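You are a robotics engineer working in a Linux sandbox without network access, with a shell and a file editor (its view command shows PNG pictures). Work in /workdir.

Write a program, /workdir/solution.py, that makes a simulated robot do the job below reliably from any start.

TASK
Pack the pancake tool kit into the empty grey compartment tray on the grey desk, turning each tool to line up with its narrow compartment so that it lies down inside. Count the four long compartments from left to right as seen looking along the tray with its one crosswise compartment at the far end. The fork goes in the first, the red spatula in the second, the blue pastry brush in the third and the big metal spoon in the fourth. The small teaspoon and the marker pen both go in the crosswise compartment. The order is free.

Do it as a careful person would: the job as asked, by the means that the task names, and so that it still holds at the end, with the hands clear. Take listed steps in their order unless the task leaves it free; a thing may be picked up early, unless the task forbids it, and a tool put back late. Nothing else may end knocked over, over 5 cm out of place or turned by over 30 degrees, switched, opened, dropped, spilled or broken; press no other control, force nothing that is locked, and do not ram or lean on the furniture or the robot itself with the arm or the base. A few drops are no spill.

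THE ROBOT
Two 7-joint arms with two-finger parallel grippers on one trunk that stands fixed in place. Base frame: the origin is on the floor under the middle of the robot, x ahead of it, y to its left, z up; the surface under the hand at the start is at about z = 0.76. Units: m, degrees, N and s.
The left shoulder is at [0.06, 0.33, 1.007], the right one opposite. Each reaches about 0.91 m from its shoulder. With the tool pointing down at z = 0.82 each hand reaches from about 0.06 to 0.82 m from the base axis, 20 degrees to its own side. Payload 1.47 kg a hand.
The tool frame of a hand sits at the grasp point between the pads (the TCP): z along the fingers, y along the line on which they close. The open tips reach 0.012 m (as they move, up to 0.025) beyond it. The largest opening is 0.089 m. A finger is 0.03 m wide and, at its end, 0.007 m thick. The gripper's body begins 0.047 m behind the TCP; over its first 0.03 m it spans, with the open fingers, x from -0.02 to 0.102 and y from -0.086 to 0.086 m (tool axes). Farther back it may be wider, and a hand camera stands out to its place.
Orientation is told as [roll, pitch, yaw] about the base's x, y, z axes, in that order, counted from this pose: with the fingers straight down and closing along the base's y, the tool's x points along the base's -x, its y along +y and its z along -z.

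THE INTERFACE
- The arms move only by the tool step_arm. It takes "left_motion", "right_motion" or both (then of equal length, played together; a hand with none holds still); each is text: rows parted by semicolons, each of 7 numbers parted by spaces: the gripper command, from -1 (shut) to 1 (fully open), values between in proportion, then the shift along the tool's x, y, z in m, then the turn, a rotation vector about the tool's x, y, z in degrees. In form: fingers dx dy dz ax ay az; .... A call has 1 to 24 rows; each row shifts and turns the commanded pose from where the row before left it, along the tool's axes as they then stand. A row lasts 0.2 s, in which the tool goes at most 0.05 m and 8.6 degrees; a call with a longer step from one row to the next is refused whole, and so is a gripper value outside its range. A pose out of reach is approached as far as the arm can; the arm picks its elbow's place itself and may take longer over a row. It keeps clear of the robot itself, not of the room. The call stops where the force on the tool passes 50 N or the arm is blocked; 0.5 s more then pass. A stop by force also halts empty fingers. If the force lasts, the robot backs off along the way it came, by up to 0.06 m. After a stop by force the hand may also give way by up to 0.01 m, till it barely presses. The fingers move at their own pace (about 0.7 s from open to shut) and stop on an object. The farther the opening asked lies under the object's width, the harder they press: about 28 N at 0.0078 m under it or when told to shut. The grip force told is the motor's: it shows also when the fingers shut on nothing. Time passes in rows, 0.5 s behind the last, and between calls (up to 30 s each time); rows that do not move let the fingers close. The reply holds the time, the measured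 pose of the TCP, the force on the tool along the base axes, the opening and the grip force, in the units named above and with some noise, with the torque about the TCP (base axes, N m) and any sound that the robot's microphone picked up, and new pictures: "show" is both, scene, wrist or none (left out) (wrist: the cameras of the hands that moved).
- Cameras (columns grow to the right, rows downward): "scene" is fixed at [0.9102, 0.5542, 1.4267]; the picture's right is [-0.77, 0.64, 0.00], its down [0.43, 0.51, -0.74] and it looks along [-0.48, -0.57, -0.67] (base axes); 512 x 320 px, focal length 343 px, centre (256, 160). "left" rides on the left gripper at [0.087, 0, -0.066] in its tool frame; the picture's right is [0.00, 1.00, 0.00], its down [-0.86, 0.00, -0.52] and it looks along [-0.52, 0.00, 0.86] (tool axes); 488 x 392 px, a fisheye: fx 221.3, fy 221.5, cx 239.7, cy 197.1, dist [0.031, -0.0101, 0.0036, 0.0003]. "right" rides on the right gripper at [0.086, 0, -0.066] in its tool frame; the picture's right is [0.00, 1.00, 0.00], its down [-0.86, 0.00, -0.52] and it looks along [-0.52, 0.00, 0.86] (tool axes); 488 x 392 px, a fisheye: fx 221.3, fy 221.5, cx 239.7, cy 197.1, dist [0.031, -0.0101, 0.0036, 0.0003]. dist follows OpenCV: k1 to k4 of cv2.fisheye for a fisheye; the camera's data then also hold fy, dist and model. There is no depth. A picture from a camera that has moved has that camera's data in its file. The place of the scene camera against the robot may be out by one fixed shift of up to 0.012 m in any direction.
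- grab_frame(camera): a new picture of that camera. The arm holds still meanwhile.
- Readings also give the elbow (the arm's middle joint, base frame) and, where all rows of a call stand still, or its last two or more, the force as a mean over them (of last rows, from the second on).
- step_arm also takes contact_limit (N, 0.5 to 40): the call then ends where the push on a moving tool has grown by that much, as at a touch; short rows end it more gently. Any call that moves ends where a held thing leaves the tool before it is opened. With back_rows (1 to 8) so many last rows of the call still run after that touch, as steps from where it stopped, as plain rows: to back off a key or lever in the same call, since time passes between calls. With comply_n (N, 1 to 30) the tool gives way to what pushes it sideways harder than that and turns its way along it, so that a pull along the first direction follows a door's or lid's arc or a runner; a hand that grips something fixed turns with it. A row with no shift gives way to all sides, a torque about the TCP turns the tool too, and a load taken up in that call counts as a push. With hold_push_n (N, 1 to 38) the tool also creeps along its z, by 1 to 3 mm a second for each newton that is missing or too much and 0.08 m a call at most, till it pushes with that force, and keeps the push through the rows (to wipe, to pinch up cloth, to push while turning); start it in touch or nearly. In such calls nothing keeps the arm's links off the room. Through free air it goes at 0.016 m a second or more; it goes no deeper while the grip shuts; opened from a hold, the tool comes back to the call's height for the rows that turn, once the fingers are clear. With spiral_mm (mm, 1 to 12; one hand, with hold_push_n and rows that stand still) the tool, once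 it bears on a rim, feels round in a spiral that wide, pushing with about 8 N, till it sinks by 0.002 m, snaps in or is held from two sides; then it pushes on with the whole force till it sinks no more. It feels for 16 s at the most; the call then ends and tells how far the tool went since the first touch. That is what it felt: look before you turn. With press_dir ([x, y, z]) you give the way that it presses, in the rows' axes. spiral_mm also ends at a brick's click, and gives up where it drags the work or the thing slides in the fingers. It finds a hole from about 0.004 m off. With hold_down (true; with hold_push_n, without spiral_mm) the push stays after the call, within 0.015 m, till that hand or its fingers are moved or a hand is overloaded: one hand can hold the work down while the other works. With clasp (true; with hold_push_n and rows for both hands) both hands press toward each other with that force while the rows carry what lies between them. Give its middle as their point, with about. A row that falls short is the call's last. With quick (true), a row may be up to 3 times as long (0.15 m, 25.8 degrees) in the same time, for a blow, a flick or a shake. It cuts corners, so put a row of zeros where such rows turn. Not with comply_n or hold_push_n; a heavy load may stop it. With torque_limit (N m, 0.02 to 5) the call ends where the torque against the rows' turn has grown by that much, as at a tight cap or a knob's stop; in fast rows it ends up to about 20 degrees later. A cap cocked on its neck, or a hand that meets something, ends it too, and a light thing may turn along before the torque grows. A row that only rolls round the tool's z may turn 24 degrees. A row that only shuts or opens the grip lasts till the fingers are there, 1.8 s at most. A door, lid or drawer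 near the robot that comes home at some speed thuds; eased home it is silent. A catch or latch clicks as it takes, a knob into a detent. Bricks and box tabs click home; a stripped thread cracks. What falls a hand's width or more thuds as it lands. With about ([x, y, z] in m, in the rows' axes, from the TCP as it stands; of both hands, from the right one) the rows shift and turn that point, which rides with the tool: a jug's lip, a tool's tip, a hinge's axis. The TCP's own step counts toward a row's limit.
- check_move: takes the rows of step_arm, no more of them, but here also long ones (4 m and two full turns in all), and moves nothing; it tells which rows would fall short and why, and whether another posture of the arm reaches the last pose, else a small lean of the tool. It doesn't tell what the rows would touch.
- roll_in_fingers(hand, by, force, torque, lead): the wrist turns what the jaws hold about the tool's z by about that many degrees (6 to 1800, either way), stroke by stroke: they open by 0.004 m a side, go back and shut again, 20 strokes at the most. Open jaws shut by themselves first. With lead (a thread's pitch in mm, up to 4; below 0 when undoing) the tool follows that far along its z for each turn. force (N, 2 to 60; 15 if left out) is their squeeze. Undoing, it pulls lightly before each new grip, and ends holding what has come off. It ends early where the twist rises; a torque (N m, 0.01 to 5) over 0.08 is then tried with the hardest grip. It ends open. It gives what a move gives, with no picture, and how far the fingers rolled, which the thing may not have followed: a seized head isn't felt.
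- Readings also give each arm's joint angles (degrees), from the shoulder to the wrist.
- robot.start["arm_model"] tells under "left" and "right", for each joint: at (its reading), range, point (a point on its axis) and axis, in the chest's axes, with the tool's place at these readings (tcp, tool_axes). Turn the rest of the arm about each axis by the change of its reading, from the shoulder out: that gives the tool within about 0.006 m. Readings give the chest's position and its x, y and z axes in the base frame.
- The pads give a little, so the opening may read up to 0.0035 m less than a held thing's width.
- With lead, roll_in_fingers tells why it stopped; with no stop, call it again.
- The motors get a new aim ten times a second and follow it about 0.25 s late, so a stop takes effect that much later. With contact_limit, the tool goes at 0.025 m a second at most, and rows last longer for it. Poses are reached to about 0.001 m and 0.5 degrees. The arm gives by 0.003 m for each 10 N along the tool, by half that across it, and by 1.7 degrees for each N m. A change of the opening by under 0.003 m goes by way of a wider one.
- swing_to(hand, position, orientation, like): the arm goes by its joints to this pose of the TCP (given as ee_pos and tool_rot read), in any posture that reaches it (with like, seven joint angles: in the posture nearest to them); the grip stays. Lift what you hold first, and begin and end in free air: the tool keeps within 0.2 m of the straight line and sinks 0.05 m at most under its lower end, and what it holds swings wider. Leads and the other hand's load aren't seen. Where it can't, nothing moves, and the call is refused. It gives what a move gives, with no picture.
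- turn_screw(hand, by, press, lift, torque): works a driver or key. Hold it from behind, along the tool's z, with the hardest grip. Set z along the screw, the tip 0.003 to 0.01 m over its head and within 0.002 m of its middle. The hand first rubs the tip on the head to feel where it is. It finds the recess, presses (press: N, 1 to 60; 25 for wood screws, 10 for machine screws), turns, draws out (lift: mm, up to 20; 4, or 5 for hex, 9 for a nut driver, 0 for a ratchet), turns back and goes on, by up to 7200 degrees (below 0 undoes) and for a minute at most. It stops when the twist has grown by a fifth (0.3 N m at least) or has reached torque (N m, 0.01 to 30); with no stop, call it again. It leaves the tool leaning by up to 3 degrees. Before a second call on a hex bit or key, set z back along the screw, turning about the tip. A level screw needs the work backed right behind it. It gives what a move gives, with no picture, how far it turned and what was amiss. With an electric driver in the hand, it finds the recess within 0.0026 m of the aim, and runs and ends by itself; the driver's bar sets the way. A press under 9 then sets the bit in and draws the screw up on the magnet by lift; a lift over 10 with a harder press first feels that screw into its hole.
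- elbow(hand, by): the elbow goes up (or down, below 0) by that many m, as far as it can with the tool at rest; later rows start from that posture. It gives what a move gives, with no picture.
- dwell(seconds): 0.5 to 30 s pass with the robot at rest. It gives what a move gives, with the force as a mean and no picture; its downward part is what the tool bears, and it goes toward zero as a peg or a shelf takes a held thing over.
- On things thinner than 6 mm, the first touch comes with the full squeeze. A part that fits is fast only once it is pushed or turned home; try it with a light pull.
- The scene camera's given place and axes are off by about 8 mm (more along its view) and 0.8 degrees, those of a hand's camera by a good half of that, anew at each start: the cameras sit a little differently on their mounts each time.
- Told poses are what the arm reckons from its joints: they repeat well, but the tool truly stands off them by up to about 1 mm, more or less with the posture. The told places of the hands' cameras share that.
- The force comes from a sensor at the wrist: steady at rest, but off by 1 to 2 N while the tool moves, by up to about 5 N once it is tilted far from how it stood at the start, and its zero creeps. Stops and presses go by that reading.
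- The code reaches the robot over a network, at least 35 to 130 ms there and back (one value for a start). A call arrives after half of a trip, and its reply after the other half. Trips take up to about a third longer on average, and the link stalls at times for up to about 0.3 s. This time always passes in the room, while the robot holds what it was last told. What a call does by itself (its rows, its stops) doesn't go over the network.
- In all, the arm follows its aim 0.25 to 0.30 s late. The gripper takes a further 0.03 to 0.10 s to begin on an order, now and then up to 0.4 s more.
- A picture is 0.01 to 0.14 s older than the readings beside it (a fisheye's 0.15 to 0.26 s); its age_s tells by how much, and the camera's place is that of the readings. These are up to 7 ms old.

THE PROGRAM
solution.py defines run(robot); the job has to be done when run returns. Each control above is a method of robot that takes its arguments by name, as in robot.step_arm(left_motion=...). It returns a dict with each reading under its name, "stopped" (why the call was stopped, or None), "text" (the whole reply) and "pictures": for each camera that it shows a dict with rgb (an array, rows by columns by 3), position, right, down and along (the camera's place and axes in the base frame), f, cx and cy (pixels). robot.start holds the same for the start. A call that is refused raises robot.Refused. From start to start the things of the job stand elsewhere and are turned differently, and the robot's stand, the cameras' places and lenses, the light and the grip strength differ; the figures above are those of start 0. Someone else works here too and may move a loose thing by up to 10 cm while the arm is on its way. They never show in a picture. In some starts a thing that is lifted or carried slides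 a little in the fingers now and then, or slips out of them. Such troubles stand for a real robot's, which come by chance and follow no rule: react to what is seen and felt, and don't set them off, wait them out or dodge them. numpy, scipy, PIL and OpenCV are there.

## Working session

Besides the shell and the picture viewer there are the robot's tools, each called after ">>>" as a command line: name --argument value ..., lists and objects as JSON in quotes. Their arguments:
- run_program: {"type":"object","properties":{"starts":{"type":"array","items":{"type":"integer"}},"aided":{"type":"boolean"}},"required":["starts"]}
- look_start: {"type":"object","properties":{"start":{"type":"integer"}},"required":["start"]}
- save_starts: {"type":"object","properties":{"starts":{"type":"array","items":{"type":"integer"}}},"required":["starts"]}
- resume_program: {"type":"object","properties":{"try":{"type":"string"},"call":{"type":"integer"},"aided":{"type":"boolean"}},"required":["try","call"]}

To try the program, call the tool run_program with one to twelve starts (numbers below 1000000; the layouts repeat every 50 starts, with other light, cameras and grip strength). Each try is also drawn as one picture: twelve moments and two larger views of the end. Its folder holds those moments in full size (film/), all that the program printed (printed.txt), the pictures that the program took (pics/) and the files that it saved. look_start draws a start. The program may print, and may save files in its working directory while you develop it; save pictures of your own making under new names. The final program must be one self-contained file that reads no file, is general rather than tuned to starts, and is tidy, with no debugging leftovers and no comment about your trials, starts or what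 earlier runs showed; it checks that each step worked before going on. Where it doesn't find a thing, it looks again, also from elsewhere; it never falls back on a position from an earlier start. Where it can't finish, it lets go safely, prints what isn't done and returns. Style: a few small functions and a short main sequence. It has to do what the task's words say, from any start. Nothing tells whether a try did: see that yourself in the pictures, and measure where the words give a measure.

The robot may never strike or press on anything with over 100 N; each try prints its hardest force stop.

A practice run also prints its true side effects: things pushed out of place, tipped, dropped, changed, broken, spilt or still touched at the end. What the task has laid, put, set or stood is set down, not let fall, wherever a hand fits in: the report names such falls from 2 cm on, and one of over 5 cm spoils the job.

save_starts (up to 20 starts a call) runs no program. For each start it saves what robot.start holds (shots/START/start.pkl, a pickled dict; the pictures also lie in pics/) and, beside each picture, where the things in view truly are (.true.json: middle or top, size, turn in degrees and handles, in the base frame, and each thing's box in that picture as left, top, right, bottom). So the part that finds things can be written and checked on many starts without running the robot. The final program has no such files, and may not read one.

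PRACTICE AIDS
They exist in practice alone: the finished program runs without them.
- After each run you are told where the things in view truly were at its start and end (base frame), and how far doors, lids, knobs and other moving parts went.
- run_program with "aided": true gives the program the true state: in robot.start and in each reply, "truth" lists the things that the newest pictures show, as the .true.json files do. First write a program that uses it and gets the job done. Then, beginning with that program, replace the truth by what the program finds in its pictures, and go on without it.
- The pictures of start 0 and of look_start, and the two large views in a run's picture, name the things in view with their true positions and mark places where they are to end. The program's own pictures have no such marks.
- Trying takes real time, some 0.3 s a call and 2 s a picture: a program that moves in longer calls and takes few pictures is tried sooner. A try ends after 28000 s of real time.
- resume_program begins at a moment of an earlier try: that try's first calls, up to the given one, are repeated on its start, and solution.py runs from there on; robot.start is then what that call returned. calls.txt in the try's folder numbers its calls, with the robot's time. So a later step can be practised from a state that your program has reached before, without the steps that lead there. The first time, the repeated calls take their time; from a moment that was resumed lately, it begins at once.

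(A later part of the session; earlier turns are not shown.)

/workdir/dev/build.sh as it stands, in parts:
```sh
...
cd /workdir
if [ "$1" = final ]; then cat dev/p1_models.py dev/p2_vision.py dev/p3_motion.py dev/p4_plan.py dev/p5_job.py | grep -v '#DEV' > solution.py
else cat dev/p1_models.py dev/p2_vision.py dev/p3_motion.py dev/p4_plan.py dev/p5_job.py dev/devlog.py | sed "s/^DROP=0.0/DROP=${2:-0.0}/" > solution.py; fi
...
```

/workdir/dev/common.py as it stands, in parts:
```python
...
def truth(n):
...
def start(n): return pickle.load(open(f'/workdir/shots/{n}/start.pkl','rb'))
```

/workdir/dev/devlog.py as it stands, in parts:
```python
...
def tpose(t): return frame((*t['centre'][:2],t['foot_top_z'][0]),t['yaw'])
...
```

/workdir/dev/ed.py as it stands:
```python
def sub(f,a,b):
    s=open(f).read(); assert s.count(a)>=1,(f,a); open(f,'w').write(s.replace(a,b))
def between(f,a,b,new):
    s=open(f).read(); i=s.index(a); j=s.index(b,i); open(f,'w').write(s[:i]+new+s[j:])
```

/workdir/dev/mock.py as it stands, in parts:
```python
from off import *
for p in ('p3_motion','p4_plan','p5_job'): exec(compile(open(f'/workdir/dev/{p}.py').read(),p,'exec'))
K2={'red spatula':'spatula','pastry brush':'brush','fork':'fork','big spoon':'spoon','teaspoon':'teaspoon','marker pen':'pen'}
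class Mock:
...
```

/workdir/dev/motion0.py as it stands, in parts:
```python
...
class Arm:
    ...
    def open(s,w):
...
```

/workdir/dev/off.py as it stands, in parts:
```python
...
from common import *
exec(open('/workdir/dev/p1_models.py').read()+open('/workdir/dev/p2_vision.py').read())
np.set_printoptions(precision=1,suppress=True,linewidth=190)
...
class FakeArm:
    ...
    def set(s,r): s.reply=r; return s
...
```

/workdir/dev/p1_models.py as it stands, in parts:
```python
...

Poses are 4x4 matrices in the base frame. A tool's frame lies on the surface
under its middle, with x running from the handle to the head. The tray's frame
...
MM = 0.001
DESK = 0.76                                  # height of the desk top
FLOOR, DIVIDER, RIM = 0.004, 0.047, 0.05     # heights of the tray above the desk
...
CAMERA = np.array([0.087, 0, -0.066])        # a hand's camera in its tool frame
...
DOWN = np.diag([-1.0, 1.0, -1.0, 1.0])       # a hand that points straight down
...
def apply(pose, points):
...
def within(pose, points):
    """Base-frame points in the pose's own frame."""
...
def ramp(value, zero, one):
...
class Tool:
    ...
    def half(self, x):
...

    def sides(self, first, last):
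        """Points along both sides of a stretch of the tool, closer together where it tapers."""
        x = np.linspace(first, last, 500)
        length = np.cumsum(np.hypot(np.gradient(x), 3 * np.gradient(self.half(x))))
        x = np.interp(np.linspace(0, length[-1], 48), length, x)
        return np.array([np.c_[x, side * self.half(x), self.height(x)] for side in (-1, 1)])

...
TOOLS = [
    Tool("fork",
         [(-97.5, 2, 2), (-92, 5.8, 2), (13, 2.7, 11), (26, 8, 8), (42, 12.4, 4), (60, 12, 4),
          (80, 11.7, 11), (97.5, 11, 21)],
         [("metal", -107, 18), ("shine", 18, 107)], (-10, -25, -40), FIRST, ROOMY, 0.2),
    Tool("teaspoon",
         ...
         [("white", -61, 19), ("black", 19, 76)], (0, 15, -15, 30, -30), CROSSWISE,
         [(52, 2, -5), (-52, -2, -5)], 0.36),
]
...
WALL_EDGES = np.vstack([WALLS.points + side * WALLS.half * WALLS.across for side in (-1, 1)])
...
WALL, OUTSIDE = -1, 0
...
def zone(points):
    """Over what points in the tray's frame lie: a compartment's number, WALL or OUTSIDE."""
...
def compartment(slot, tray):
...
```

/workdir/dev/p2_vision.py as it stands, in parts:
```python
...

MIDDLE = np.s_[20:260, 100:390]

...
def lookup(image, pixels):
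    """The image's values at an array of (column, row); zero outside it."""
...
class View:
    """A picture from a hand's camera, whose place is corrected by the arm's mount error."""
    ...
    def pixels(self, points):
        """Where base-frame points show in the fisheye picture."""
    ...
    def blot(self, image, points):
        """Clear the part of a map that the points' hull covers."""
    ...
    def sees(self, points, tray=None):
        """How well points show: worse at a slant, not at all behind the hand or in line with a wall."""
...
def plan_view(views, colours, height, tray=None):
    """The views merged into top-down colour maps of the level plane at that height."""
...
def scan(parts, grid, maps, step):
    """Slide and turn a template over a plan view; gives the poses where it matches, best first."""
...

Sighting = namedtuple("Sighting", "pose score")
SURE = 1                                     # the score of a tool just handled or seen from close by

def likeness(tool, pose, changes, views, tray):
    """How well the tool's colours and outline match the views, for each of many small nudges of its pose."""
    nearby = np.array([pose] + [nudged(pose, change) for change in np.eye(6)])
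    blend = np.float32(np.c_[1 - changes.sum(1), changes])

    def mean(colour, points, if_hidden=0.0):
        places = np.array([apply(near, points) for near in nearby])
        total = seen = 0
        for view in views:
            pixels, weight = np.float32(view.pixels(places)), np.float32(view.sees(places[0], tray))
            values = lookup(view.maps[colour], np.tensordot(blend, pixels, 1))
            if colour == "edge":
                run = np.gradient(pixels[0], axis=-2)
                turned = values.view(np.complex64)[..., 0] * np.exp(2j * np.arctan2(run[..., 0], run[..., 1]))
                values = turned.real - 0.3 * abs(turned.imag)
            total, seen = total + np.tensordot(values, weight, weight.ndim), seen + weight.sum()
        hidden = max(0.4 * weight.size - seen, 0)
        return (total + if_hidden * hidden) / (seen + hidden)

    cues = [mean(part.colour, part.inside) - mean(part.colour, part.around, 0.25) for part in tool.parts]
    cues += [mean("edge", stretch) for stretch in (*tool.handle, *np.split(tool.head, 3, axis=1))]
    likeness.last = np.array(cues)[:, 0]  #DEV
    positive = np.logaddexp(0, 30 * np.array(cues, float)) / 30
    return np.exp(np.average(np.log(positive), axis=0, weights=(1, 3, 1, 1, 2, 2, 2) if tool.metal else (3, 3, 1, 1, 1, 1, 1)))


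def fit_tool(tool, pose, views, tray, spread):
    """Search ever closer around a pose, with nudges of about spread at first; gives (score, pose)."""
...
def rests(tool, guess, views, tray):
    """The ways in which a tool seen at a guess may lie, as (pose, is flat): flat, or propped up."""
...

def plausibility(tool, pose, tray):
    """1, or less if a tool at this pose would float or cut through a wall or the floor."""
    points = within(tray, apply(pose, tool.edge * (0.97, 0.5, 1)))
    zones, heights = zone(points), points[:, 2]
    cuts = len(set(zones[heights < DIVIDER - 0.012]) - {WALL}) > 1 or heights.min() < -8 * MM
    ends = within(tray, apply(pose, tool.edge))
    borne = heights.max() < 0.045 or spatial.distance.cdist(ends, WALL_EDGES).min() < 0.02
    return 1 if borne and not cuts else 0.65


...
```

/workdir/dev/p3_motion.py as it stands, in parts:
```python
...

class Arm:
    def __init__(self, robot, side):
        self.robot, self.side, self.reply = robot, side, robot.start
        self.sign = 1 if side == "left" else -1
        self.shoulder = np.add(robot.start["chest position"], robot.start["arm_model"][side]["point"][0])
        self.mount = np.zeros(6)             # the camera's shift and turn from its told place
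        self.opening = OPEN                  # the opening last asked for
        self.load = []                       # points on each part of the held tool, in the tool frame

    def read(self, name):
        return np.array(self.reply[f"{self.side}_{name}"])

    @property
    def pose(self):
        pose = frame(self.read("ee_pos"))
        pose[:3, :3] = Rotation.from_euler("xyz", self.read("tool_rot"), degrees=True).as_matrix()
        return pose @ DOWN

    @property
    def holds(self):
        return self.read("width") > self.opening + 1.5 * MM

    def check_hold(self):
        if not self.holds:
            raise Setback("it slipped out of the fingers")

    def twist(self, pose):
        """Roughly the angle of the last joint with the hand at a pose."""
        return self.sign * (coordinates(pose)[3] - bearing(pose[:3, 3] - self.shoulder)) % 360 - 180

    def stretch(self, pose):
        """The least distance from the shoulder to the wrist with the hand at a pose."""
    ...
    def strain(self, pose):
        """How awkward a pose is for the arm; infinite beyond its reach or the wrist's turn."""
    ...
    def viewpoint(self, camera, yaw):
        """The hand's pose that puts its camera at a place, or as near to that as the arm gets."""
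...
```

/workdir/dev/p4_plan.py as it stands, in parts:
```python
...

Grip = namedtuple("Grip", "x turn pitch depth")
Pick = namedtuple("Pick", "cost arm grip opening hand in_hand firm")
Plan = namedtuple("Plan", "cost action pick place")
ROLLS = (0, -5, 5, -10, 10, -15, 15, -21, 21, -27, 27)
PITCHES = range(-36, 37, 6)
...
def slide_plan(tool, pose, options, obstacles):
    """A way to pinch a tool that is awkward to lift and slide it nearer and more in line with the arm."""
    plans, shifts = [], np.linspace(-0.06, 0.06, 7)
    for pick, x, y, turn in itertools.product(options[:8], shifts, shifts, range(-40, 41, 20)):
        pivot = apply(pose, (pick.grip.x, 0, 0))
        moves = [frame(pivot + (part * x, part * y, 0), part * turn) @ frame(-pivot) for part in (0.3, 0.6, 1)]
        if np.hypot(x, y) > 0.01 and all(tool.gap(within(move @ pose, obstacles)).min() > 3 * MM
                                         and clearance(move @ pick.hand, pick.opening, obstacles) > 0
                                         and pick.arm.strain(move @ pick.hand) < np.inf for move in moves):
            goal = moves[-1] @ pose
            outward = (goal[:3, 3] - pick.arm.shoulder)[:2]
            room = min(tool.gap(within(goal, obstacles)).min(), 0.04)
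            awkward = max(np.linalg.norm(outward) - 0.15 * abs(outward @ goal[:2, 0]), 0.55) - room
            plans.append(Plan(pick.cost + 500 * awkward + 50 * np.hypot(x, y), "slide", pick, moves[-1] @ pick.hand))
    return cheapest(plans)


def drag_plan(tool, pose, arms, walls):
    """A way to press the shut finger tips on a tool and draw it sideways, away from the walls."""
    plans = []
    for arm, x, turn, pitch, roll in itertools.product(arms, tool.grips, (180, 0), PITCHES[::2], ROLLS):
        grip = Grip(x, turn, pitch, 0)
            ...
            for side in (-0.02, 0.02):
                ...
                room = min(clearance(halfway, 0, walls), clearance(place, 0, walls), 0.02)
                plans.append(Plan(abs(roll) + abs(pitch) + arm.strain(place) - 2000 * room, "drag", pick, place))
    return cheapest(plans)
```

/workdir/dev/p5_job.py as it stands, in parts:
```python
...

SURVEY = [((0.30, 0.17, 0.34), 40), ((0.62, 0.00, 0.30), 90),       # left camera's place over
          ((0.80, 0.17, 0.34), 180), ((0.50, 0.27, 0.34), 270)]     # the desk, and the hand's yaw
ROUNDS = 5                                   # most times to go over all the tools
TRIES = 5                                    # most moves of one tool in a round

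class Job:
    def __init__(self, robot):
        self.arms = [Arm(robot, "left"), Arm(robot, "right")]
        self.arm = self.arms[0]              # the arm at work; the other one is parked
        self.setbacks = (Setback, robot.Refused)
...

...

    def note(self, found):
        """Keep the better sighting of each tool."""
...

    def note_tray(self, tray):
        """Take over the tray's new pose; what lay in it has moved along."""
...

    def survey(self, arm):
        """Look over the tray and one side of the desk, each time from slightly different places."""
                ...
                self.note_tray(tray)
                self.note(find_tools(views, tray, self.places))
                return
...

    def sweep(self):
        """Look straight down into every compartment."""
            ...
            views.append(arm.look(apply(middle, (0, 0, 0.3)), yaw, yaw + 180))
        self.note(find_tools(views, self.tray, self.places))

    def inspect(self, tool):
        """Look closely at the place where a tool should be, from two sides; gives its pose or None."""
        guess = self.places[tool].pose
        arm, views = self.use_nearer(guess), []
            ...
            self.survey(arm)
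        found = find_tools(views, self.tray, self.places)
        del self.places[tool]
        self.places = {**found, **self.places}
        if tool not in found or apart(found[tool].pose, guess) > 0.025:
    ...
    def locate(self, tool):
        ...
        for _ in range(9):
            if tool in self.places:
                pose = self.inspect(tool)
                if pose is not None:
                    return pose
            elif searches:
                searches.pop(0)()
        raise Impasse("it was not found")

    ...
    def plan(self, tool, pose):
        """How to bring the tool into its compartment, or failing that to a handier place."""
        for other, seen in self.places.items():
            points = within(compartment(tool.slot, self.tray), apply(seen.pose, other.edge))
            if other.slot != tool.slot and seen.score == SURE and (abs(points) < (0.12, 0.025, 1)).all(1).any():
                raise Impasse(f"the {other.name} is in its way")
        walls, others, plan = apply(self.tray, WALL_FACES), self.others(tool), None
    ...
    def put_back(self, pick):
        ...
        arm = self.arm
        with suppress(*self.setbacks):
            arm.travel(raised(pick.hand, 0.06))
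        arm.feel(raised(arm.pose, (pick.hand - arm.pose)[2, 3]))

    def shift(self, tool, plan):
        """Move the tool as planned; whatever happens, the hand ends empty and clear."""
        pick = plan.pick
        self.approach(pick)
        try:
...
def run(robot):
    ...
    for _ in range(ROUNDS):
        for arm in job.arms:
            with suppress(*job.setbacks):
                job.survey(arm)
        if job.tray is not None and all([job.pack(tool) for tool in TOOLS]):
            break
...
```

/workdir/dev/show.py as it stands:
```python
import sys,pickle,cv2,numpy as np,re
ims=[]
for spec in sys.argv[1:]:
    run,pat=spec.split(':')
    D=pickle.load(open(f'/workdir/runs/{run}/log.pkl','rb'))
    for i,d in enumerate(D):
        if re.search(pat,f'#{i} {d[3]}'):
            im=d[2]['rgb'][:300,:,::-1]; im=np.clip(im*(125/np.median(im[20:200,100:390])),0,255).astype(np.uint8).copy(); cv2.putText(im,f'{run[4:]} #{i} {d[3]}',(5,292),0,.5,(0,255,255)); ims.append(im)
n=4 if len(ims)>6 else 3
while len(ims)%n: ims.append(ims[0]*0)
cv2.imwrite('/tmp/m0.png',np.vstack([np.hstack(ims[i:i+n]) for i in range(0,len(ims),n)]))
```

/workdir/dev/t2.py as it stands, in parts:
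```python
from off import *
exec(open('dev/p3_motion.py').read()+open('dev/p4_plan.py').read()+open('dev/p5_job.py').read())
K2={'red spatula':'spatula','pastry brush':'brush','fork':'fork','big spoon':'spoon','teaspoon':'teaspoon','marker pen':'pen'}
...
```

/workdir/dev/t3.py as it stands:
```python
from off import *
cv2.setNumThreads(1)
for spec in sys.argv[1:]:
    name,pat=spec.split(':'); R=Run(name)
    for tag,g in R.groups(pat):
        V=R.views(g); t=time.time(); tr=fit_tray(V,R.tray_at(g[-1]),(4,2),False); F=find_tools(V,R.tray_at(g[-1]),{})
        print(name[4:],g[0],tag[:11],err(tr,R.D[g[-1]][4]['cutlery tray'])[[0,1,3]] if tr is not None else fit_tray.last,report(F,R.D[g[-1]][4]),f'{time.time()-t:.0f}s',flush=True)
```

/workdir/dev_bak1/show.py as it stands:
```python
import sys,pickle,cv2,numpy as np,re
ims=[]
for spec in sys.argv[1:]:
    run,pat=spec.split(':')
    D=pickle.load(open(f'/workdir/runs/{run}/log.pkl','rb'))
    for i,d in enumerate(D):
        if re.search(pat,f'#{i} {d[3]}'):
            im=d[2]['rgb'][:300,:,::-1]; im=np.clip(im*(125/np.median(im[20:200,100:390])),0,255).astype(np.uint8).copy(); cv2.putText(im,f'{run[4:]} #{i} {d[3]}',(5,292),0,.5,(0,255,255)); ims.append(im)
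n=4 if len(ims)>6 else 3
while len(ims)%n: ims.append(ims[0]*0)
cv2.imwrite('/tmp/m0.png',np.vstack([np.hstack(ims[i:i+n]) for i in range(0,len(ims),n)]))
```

View /workdir/runs/015_start18/film.png

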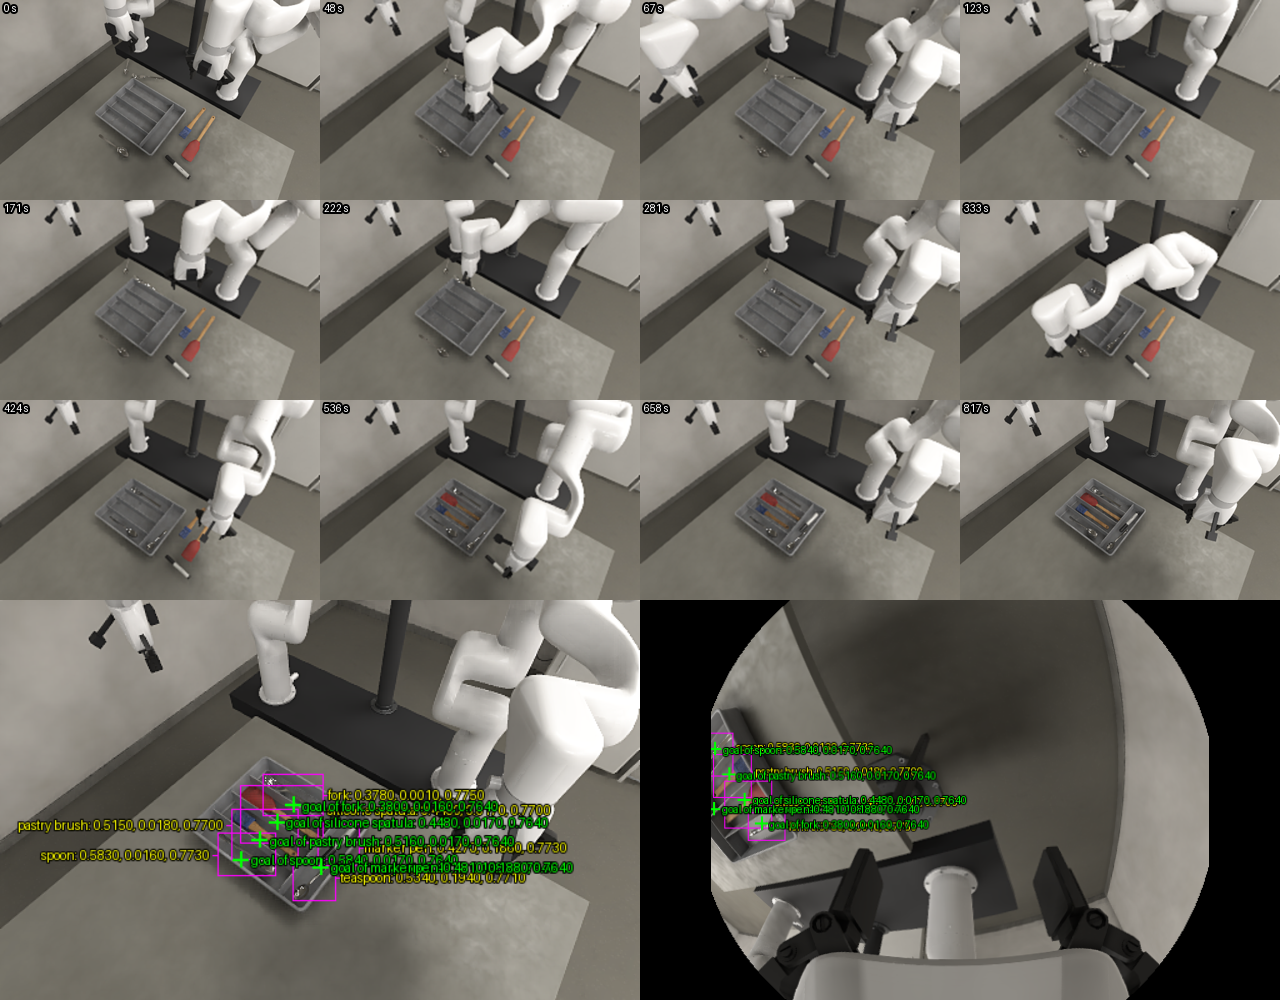

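```bash
cd /workdir/dev; cat > /tmp/e1.py <<'EOF'
import sys; sys.path.insert(0,'/workdir/dev')
from ed import *
s=open('p2_vision.py').read(); i=s.index('def plausibility(')
open('p2_vision.py','w').write(s[:i]+'''def support(tool, pose, tray):
    """1, or less if a tool at this pose would float or cut through a wall or the floor."""
    points = within(tray, apply(pose, tool.edge * (0.97, 0.5, 1)))
    zones, heights = zone(points), points[:, 2]
    cuts = len(set(zones[heights < DIVIDER - 0.012]) - {WALL}) > 1 or heights.min() < -8 * MM
    ends = within(tray, apply(pose, tool.edge))
    borne = heights.max() < 0.045 or spatial.distance.cdist(ends, WALL_EDGES).min() < 0.02
    return 1 if borne and not cuts else 0.65


def evenness(tool, pose, views):
    """1, or less if the ground is much darker on one side of the pose, as along the desk's edge."""
    flanks = apply(pose, tool.sides(-tool.end, tool.end, margin=9 * MM))
    steps = [np.subtract(*lookup(view.maps["level"], view.pixels(flanks))) for view in views]
    weights = [view.sees(flanks).prod(0) + 1e-9 for view in views]
    return ramp(abs(np.average(steps, weights=weights)), 1.5, 0.6)


def prior(tool, pose, expected):
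    """How much it speaks for a pose that the tool is expected there, or elsewhere."""
    if tool not in expected:
        return 1
    return 1.25 if np.linalg.norm((expected[tool] - pose)[:2, 3]) < 0.025 else 0.85


def candidates(tools, views, tray, expected):
    """Fits of the tools to the views; lying flat and where it is expected adds to a fit's merit."""
    colours = {part.colour for tool in tools for part in tool.parts}
    for height, count in ((0, 4), (DIVIDER, 2)):
        plan = plan_view(views, colours, DESK + height + 8 * MM, tray)
        guesses = [(tool, guess) for tool in tools for guess in scan(tool.parts, *plan, 6)[:count]]
        for tool, guess in guesses:
            for rest, flat in rests(tool, guess, views, tray):
                spread, credit = ((4, 2.5, 0, 2.5, 0, 0), 1.15) if flat else ((6, 2.5, 5, 2.5, 0, 4), 1)
                score, pose = fit_tool(tool, rest, views, tray, spread)
                find_tools.last.append((score, pose, tool, likeness.last, flat))  #DEV
                if score > tool.least:
                    trust = support(tool, pose, tray) * evenness(tool, pose, views)
                    yield Fit(score * trust * credit * prior(tool, pose, expected), tool, pose, trust)


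def find_tools(views, tray, expected):
    """Sightings of the tools that the views show; what one tool explains is blotted out."""
    found = {}
    find_tools.last = []  #DEV
    for metal in (False, True):
        fits = candidates([tool for tool in TOOLS if tool.metal == metal], views, tray, expected)
        for _, tool, pose, trust in sorted(fits, key=lambda fit: -fit.merit):
            times_seen = sum(view.sees(apply(pose, tool.edge), tray).mean() for view in views)
            if tool in found or times_seen < 0.7:
                continue
            score = trust * likeness(tool, pose, np.zeros((1, 6)), views, tray)[0]
            if score > tool.least:
                found[tool] = Sighting(pose, score * min(times_seen / 2, 1) ** 0.5)
                for view, part, colour in itertools.product(views, tool.parts, ("metal", "shine")):
                    view.blot(view.maps[colour], apply(pose, part.inside * (1.05, 1.3, 1)))
    return found
''')
sub('p2_vision.py','''Sighting = namedtuple("Sighting", "pose score")
''','''Fit = namedtuple("Fit", "merit tool pose trust")
Sighting = namedtuple("Sighting", "pose score")
''')
sub('p1_models.py','def sides(self, first, last):','def sides(self, first, last, margin=0.0):')
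sub('p1_models.py','np.c_[x, side * self.half(x), self.height(x)]','np.c_[x, side * (self.half(x) + margin), self.height(x)]')
between('p5_job.py','    def note(self, found):','    def note_tray(','''    @property
    def sure(self):
        """The poses of the tools that were handled or seen from close by."""
        return {tool: seen.pose for tool, seen in self.places.items() if seen.score == SURE}

    def note_tools(self, views):
        """Find the tools in the views and keep the better sighting of each."""
        for tool, seen in find_tools(views, self.tray, self.sure).items():
            if tool not in self.places or seen.score > self.places[tool].score:
                self.places[tool] = seen

''')
sub('p5_job.py','self.note(find_tools(views, tray, self.places))','self.note_tools(views)')
sub('p5_job.py','self.note(find_tools(views, self.tray, self.places))','self.note_tools(views)')
sub('p5_job.py','guess = self.places[tool].pose','guess = self.places.pop(tool).pose')
sub('p5_job.py','''        found = find_tools(views, self.tray, self.places)
        del self.places[tool]
''','''        found = find_tools(views, self.tray, {**self.sure, tool: guess})
''')
sub('p5_job.py','''            if tool in self.places:
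                pose = self.inspect(tool)
                if pose is not None:
                    return pose
            elif searches:
                searches.pop(0)()
''','''            with suppress(*self.setbacks):
                if tool in self.places:
                    pose = self.inspect(tool)
                    if pose is not None:
                        return pose
                elif searches:
                    searches.pop(0)()
''')
sub('p5_job.py','''        for other, seen in self.places.items():
            points = within(compartment(tool.slot, self.tray), apply(seen.pose, other.edge))
            if other.slot != tool.slot and seen.score == SURE and (abs(points) < (0.12, 0.025, 1)).all(1).any():
''','''        for other, place in self.sure.items():
            points = within(compartment(tool.slot, self.tray), apply(place, other.edge))
            if other.slot != tool.slot and (abs(points) < (0.12, 0.025, 1)).all(1).any():
''')
sub('p5_job.py','''    def sweep(self):''','''    def look_around(self):
        """Find the tray and the loose tools afresh, with each hand's camera in turn."""
        self.places = {tool: seen for tool, seen in self.places.items() if tool not in self.undone}
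        for arm in self.arms:
            with suppress(*self.setbacks):
                self.survey(arm)

    def sweep(self):''')
sub('p5_job.py','''        for arm in job.arms:
            with suppress(*job.setbacks):
                job.survey(arm)
''','''        job.look_around()
''')
EOF
python /tmp/e1.py; export OMP_NUM_THREADS=1; python t3.py '015_start26:^#(0|4|10) ' '015_start27:^#(0|8|10) ' & python mock.py 0 35;  python t3.py '015_start15:^#(4|18) ' '012_start10:^#10 '; wait
```

```text
0 115 6 0.6454
pastry brush: it slipped out of the fingers
35 156 6 0.6394
start26 0 survey [-0.8 -1.2 -0.6]  spoon 28/17 -3 2 0 1 | spat 73/31 0 0 0 -1 | brush 65/0 -1 0 0 -1 | pen 63/37 1 2 0 0 | 23s
start15 4 survey [-0.5  1.4  0.1]  fork 35/21 2 -1 0 1 | tea 26/19 -7 -1 0 -1 | spoon 24/22 1 5 9 -3 p-5 | pen 56/57 - | 20s
start15 18 close spoon [-0.5  1.4  0.1]  spoon 29/8 3 1 0 0 | 6s
start26 4 survey [-1.   0.7 -0.6]  fork 22/24 -11 -4 3 7 p-12 | tea 32/19 4 -2 0 5 | spoon 33/21 1 0 0 0 | pen 46/37 7 1 0 0 | 21s
start10 10 close fork [0.7 1.6 0.3]  fork 0/31 -1 -5 0 178 BAD | tea 35/18 0 -1 0 2 | 7s
start26 10 sweep [-0.4  0.4 -0.6]  fork 20/21 - | tea 7/27 -517 -13 0 -94 BAD | spoon 0/23 194 495 0 -13 BAD | spat 59/46 1 0 0 -1 | brush 58/4 -1 1 0 1 | pen 68/40 5 0 0 0 | 15s
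start27 0 survey [-0.6  0.8  0. ]  spoon 28/28 - | spat 67/7 1 -1 0 0 | brush 64/7 -1 1 0 0 | pen 57/37 2 2 0 -1 | 21s
start27 8 close fork [-0.2  0.9  0.4]  5s
start27 10 close fork [-0.4  0.9  0.7]  fork 29/36 - | 6s
```

```bash
cd /workdir/dev; python show.py '012_start10:^#(10|11) ' '015_start26:^#(4|7|10) ' '015_start16:^#(25|26|20) '; head -12 ../runs/015_start26/dev.txt | cut -c1-150; grep -n "#10 \|#12 " -A2 ../runs/012_start10/dev.txt | cut -c1-170
```

```text
   3.0    swing right 89 -35 -62 125 -31 76 -139 -> 39 -15 -23 126 -6 67 -161 1.8
  24.4 survey left tray err -1 -1 0 yaw -0.6 | for err 215 4 0 yaw -13.2 BAD | tea None | big err -3 2 0 yaw 1.5 | red err -0 -0 0 yaw -0.7 | pas err 
  70.9 survey right tray err -1 1 0 yaw -0.6 | for err 215 4 0 yaw -13.2 BAD | tea err 4 -2 0 yaw 5.3 | big err 1 -0 0 yaw -0.2 | red err -0 -0 0 yaw 
 106.0 UNSURE #8 fork r None [] [('for', 0.19)] 
 124.2 sweep for None | tea err 4 -2 0 yaw 5.3 | big err 1 -0 0 yaw -0.2 | red err -0 -0 0 yaw -0.7 | pas err -1 0 0 yaw -0.5 | mar err 5 0 0 yaw -0.6
 142.4    swing right 49 41 -47 64 29 86 -91 -> 26 34 -6 66 4 81 -79 1.6
 150.0    swing left 43 -45 -49 132 -32 83 29 -> -3 -27 -16 134 -8 72 5 1.8
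 167.9 survey left tray err -1 -1 0 yaw -0.6 | for None | tea err 4 -2 0 yaw 5.3 | big err 1 -0 0 yaw -0.2 | red err -0 -0 0 yaw -0.7 | pas err -1 0 0
 191.2    swing left 75 -9 -54 110 -8 76 113 -> 17 -5 0 110 0 75 107 1.9
 212.3 survey right tray err -1 1 0 yaw -0.5 | for err 5 48 0 yaw 171.3 BAD | tea err 4 -1 0 yaw 2.0 | big err 1 -0 0 yaw -0.2 | red err -0 -0 0 yaw -
 239.2    swing right 106 18 -96 108 19 75 95 -> 33 -0 -14 108 0 72 110 2.8
 248.1 UNSURE #23 fork r err 3 0 0 yaw -0.0 [0.27] [('tea', 0.16)] 
10: 127.9 UNSURE #10 fork r err -10 0 0 yaw 177.6 BAD [0.28] [('tea', 0.16)] 
11: 140.7 UNSURE #12 fork r err -2 3 0 yaw -1.8 [0.4] [('tea', 0.17)] 
12- 152.7 inspect #14 fork r err 1 0 0 yaw 0.4 [0.41] [('tea', 0.16)] 
13- 152.7 plan fork right cost 24 x -0.01 depth 4.8 open 24 pick -179 10 0 place -172 0 0 
```

View /tmp/m0.png

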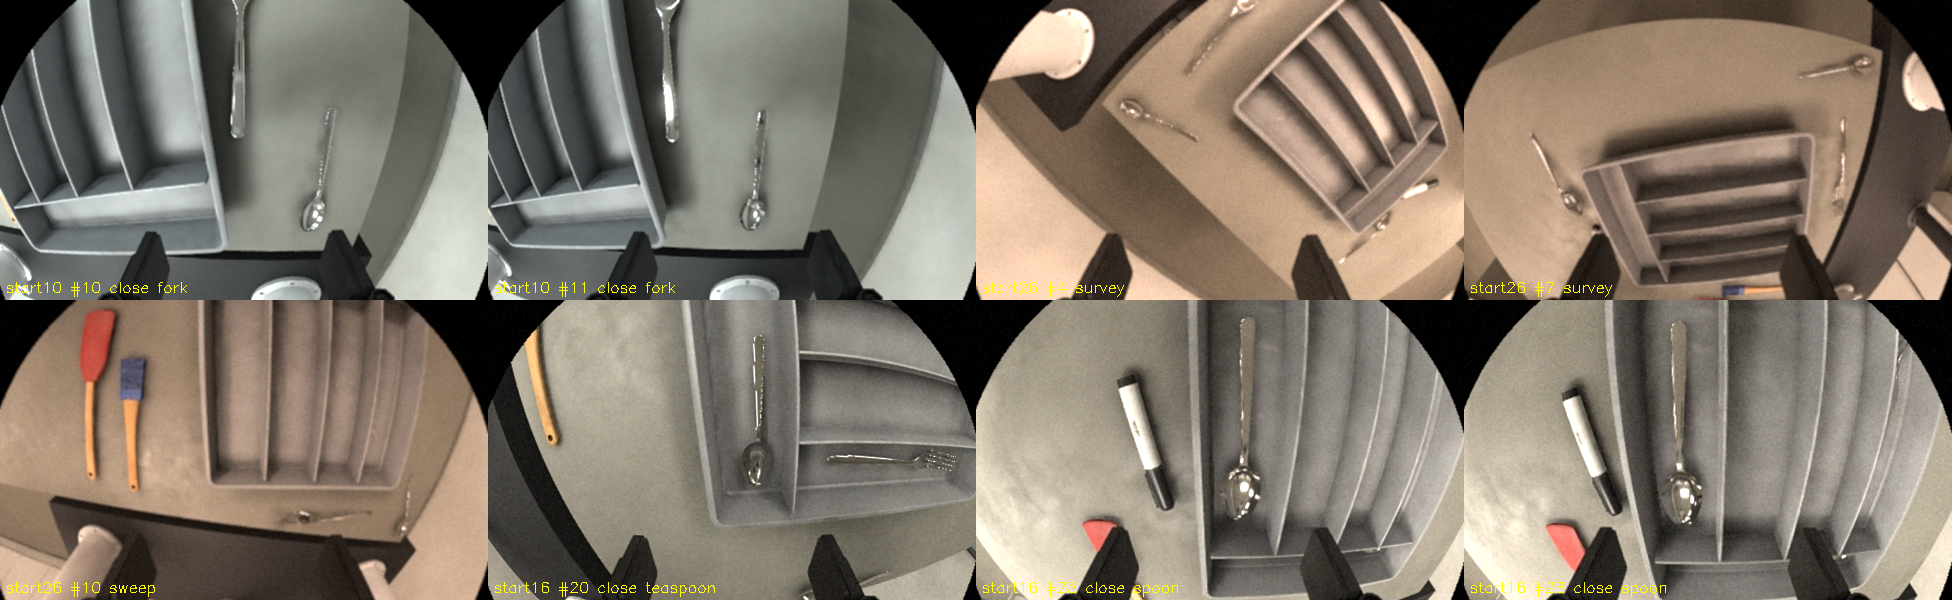

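```bash
cd /workdir/dev; cat > t15.py <<'EOF'
from mock import *
M=Mock(0,0); J=Job(M); pic0=M.start['pictures']['left']
def view(arm,pose):
    r=dict(M.start); r[arm.side+'_ee_pos']=pose[:3,3]; r[arm.side+'_tool_rot']=Rotation.from_matrix((pose@DOWN)[:3,:3]).as_euler('xyz',degrees=True); arm.reply=r
    R=pose[:3,:3]; return View({**pic0,'position':apply(pose,CAMERA),'right':R@(0,1,0),'down':R@(-.856,0,-.517),'along':R@(-.517,0,.856)},arm)
X,Y=np.mgrid[.2:.96:.05,.45:-.46:-.05]; G=np.dstack([X,Y,0*X+DESK])
for S in eval(sys.argv[1]):
    C=[];W=[]
    for a in J.arms:
        P=[a.viewpoint(np.array((x,y*a.sign,DESK+z)),yaw*a.sign) for (x,y,z),yaw in S]; V=[view(a,p) for p in P]
        C.append(sum(v.sees(G) for v in V))
        W.append([[min(sum(v.sees(apply(tpose(truth(n)[K2[t.name]]),part.inside[::9]),tpose(truth(n)['tray'])).mean() for v in V) for part in t.parts) for t in TOOLS] for n in range(50)])
    print([(np.round(p[:3,3]*100),round(a.twist(p))) for p in P])
    print('\n'.join(f'{x:.2f} '+' '.join(f'{10*c:2.0f}' for c in row) for x,row in zip(X[:,0],np.max(C,0))))
    print(np.sort(np.max(W,0),0)[:6].T)
EOF
OMP_NUM_THREADS=1 python t15.py '[SURVEY,[SURVEY[0],((0.33,-0.02,0.33),70)]+SURVEY[1:]]'
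```

```text
[(array([ 37., -23., 103.]), -121), (array([62., -9., 99.]), -67), (array([ 72., -17., 102.]), 14), (array([ 50., -18., 103.]), 108)]
0.20  7  9 17 17 18 18 18  8  7  0  7  8 18 18 18 17 17  9  7
0.25  8 17 18 19 20 21 21 20 20  4 20 20 21 21 20 19 18 17  8
0.30  8 18 20 20 23 23 23 23 15 15 15 23 23 23 23 20 20 18  8
0.35  1 19 20 20 20 25 26 26 17 17 17 26 26 25 20 20 20 19  1
0.40  0  9 20 24 24 30 31 32 31 26 31 32 31 30 24 24 20  9  0
0.45  7  8 19 20 25 26 34 35 35 27 35 35 34 26 25 20 19  8  7
0.50  7  9 18 19 27 27 37 37 35 26 35 37 37 27 27 19 19  9  7
0.55  6  9 21 23 34 36 37 37 34 25 35 37 37 36 34 23 21  9  6
0.60 11  8 20 22 27 29 36 37 35 23 35 37 36 29 27 22 20  8 11
0.65 11 24 28 28 28 29 30 35 25 24 25 35 30 29 28 26 28 24 11
0.70 11 23 27 26 27 29 29 32 24 23 24 32 29 29 27 26 27 23 11
0.75 10 21 20 19 19 18 27 27 29 22 29 27 27 18 19 19 20 21 10
0.80  8 10 17 17 17 17 25 25 26 21 26 25 25 17 17 17 17 10  8
0.85  8  9 15 16 16 21 22 22 22 22 22 22 22 21 16 16 15  9  8
0.90  7  9 10 14 14 19 19 19 19 19 19 19 19 19 14 14 10  9  7
0.95  7  8  9 10 15 16 16 17 17 16 17 17 16 16 15 10  9  8  7
[[0.7 1.  1.1 1.2 1.3 1.3]
 [1.6 1.8 1.8 1.8 1.9 1.9]
 [0.9 1.  1.2 1.2 1.4 1.5]
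 [1.8 1.9 1.9 1.9 1.9 1.9]
 [0.4 1.4 2.  2.  2.  2. ]
 [1.6 1.7 1.8 1.8 1.9 1.9]]
[(array([ 37., -23., 103.]), -121), (array([ 36.,  -6., 102.]), -68), (array([62., -9., 99.]), -67), (array([ 72., -17., 102.]), 14), (array([ 50., -18., 103.]), 108)]
0.20  7  9 17 17 25 26 28 18 17 10 17 18 28 26 25 17 17  9  7
0.25  8 17 18 19 20 30 31 30 30 14 30 30 31 30 20 19 18 17  8
0.30  8 18 20 20 29 33 33 33 25 25 25 33 33 33 30 20 20 18  8
0.35  3 23 25 26 28 34 36 36 27 27 27 36 36 34 28 26 25 23  3
0.40  2 12 25 30 32 39 41 42 41 36 41 42 41 39 32 30 25 12  2
0.45  8 11 23 26 32 34 44 45 45 37 45 45 44 34 32 26 23 11  8
0.50  8 12 22 24 33 35 46 47 45 36 45 47 46 35 33 24 22 12  8
0.55  7 11 24 28 39 36 37 45 43 34 44 45 37 36 39 28 24 11  7
0.60 11  9 22 22 27 29 36 44 42 31 42 44 36 29 27 22 22  9 11
0.65 11 25 28 28 28 29 30 40 31 30 31 40 30 29 28 26 28 25 11
0.70 11 23 27 26 27 29 29 37 28 28 28 37 29 29 27 26 27 23 11
0.75 10 21 20 19 19 18 27 30 32 26 32 30 27 18 19 19 20 21 10
0.80  8 10 17 17 17 17 25 27 28 23 28 27 25 17 17 17 17 10  8
0.85  8  9 15 16 16 21 22 23 23 23 23 23 22 21 16 16 15  9  8
0.90  7  9 10 14 14 19 19 19 19 19 19 19 19 19 14 14 10  9  7
0.95  7  8  9 10 15 16 16 17 17 16 17 17 16 16 15 10  9  8  7
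[[1.7 1.8 1.9 1.9 2.  2. ]
 [1.8 1.9 1.9 1.9 1.9 2. ]
 [0.9 1.  1.2 1.2 1.4 1.5]
 [1.9 2.  2.2 2.2 2.2 2.2]
 [1.4 2.1 2.1 2.1 2.4 2.4]
 [1.6 1.7 1.8 1.9 1.9 2. ]]
```

```bash
cd /workdir/dev; OMP_NUM_THREADS=1 python t15.py '[[((0.32,0.23,0.34),55),((0.32,-0.02,0.33),70)]+SURVEY[1:]]' | sed -n '1,9p;18,30p'
```

```text
[(array([ 37., -30., 103.]), -120), (array([ 35.,  -6., 102.]), -67), (array([62., -9., 99.]), -67), (array([ 72., -17., 102.]), 14), (array([ 50., -18., 103.]), 108)]
0.20  9 10 17 17 18 27 18 18 17 10 17 18 18 27 18 17 17 10  9
0.25  9 18 18 19 20 30 31 20 20 14 20 20 31 30 20 19 18 18  9
0.30 10 19 20 20 30 33 33 33 15 15 15 33 33 33 30 20 20 19 10
0.35 12 23 25 26 28 34 36 36 27 17 27 36 36 34 28 26 25 23 12
0.40 11 13 24 30 31 39 41 42 41 35 41 42 41 39 31 30 24 13 11
0.45 10 13 24 25 32 34 44 45 44 36 44 45 44 34 32 25 24 13 10
0.50 10 14 23 25 33 34 45 46 45 35 45 46 45 34 33 25 24 14 10
0.55  8 12 25 29 35 37 38 45 42 33 44 45 38 37 35 29 25 12  8
[[1.3 1.3 1.4 1.4 1.5 1.6]
 [1.5 1.6 1.7 1.8 1.8 1.9]
 [0.9 1.  1.2 1.2 1.4 1.5]
 [1.9 1.9 2.1 2.1 2.1 2.2]
 [1.3 1.6 2.  2.1 2.2 2.2]
 [1.4 1.5 1.7 1.8 1.9 2.1]]
```

```bash
cd /workdir/dev; cat > /tmp/e1.py <<'EOF'
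import sys; sys.path.insert(0,'/workdir/dev')
from ed import *
between('p5_job.py','SURVEY = [','ROUNDS =','''# The left camera's places over the desk, each with the hand's yaw; the right arm mirrors them.
SURVEY = [((0.32, 0.21, 0.34), 50), ((0.33, -0.02, 0.33), 70), ((0.62, 0.00, 0.30), 90),
          ((0.80, 0.17, 0.34), 180), ((0.50, 0.27, 0.34), 270)]
''')
sub('p2_vision.py','''    return np.exp(np.average(np.log(positive), axis=0, weights=(1, 3, 1, 1, 2, 2, 2) if tool.metal else (3, 3, 1, 1, 1, 1, 1)))
''','''    weights = (1, 3, 1, 1, 2, 2, 2) if tool.metal else (3, 3, 1, 1, 1, 1, 1)
    return np.exp(np.average(np.log(positive), axis=0, weights=weights))
''')
sub('p2_vision.py','MIDDLE = np.s_[20:260, 100:390]','MIDDLE = np.s_[20:260, 100:390]              # the part of a picture clear of its rim and the hand')
sub('p1_models.py','[(52, 2, -5), (-52, -2, -5)], 0.36)','[(52, 2, -5), (-52, -2, -5)], 0.37)')
sub('p4_plan.py','''Grip = namedtuple("Grip", "x turn pitch depth")
Pick = namedtuple("Pick", "cost arm grip opening hand in_hand firm")
Plan = namedtuple("Plan", "cost action pick place")
''','''# A grip is told in the tool's frame; hand and place are poses of the hand, in_hand is the tool's in it.
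Grip = namedtuple("Grip", "x turn pitch depth")
Pick = namedtuple("Pick", "cost arm grip opening hand in_hand firm")
Plan = namedtuple("Plan", "cost action pick place")
''')
sub('p4_plan.py','''            plans.append(Plan(pick.cost + 500 * awkward + 50 * np.hypot(x, y), "slide", pick, moves[-1] @ pick.hand))
''','''            cost = pick.cost + 500 * awkward + 50 * np.hypot(x, y)
            plans.append(Plan(cost, "slide", pick, moves[-1] @ pick.hand))
''')
sub('p4_plan.py','''                plans.append(Plan(abs(roll) + abs(pitch) + arm.strain(place) - 2000 * room, "drag", pick, place))
''','''                cost = abs(roll) + abs(pitch) + arm.strain(place) - 2000 * room
                plans.append(Plan(cost, "drag", pick, place))
''')
sub('p1_models.py','''Poses are 4x4''','''The hand cameras find the tray and the tools. Each tool is then looked at from
close by, gripped by its handle, lined up with its compartment, lowered till it
touches the floor and looked at again. The job is done once a whole round finds
every tool lying in its compartment.

Poses are 4x4''')
sub('p3_motion.py','''class Arm:
''','''class Arm:
    """One arm with its gripper and camera."""

''')
sub('p5_job.py','''class Job:
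''','''class Job:
    """What is known about the tray and the tools, and the steps that pack them."""

''')
EOF
python /tmp/e1.py; ./build.sh final; awk 'length>110{print FILENAME":"FNR": "length}' p1_models.py p2_vision.py p3_motion.py p4_plan.py p5_job.py; python -m pyflakes ../solution.py; OMP_NUM_THREADS=1 python mock.py 0 35
```

```text
1057 solution.py
p2_vision.py:68: 111
p2_vision.py:268: 114
p3_motion.py:71: 115
p3_motion.py:143: 114
p3_motion.py:144: 114
p3_motion.py:161: 112
p4_plan.py:89: 111
p5_job.py:87: 112
p5_job.py:170: 113
0 117 6 0.6454
pastry brush: it slipped out of the fingers
35 157 6 0.6394
python3.13: No module named pyflakes
```

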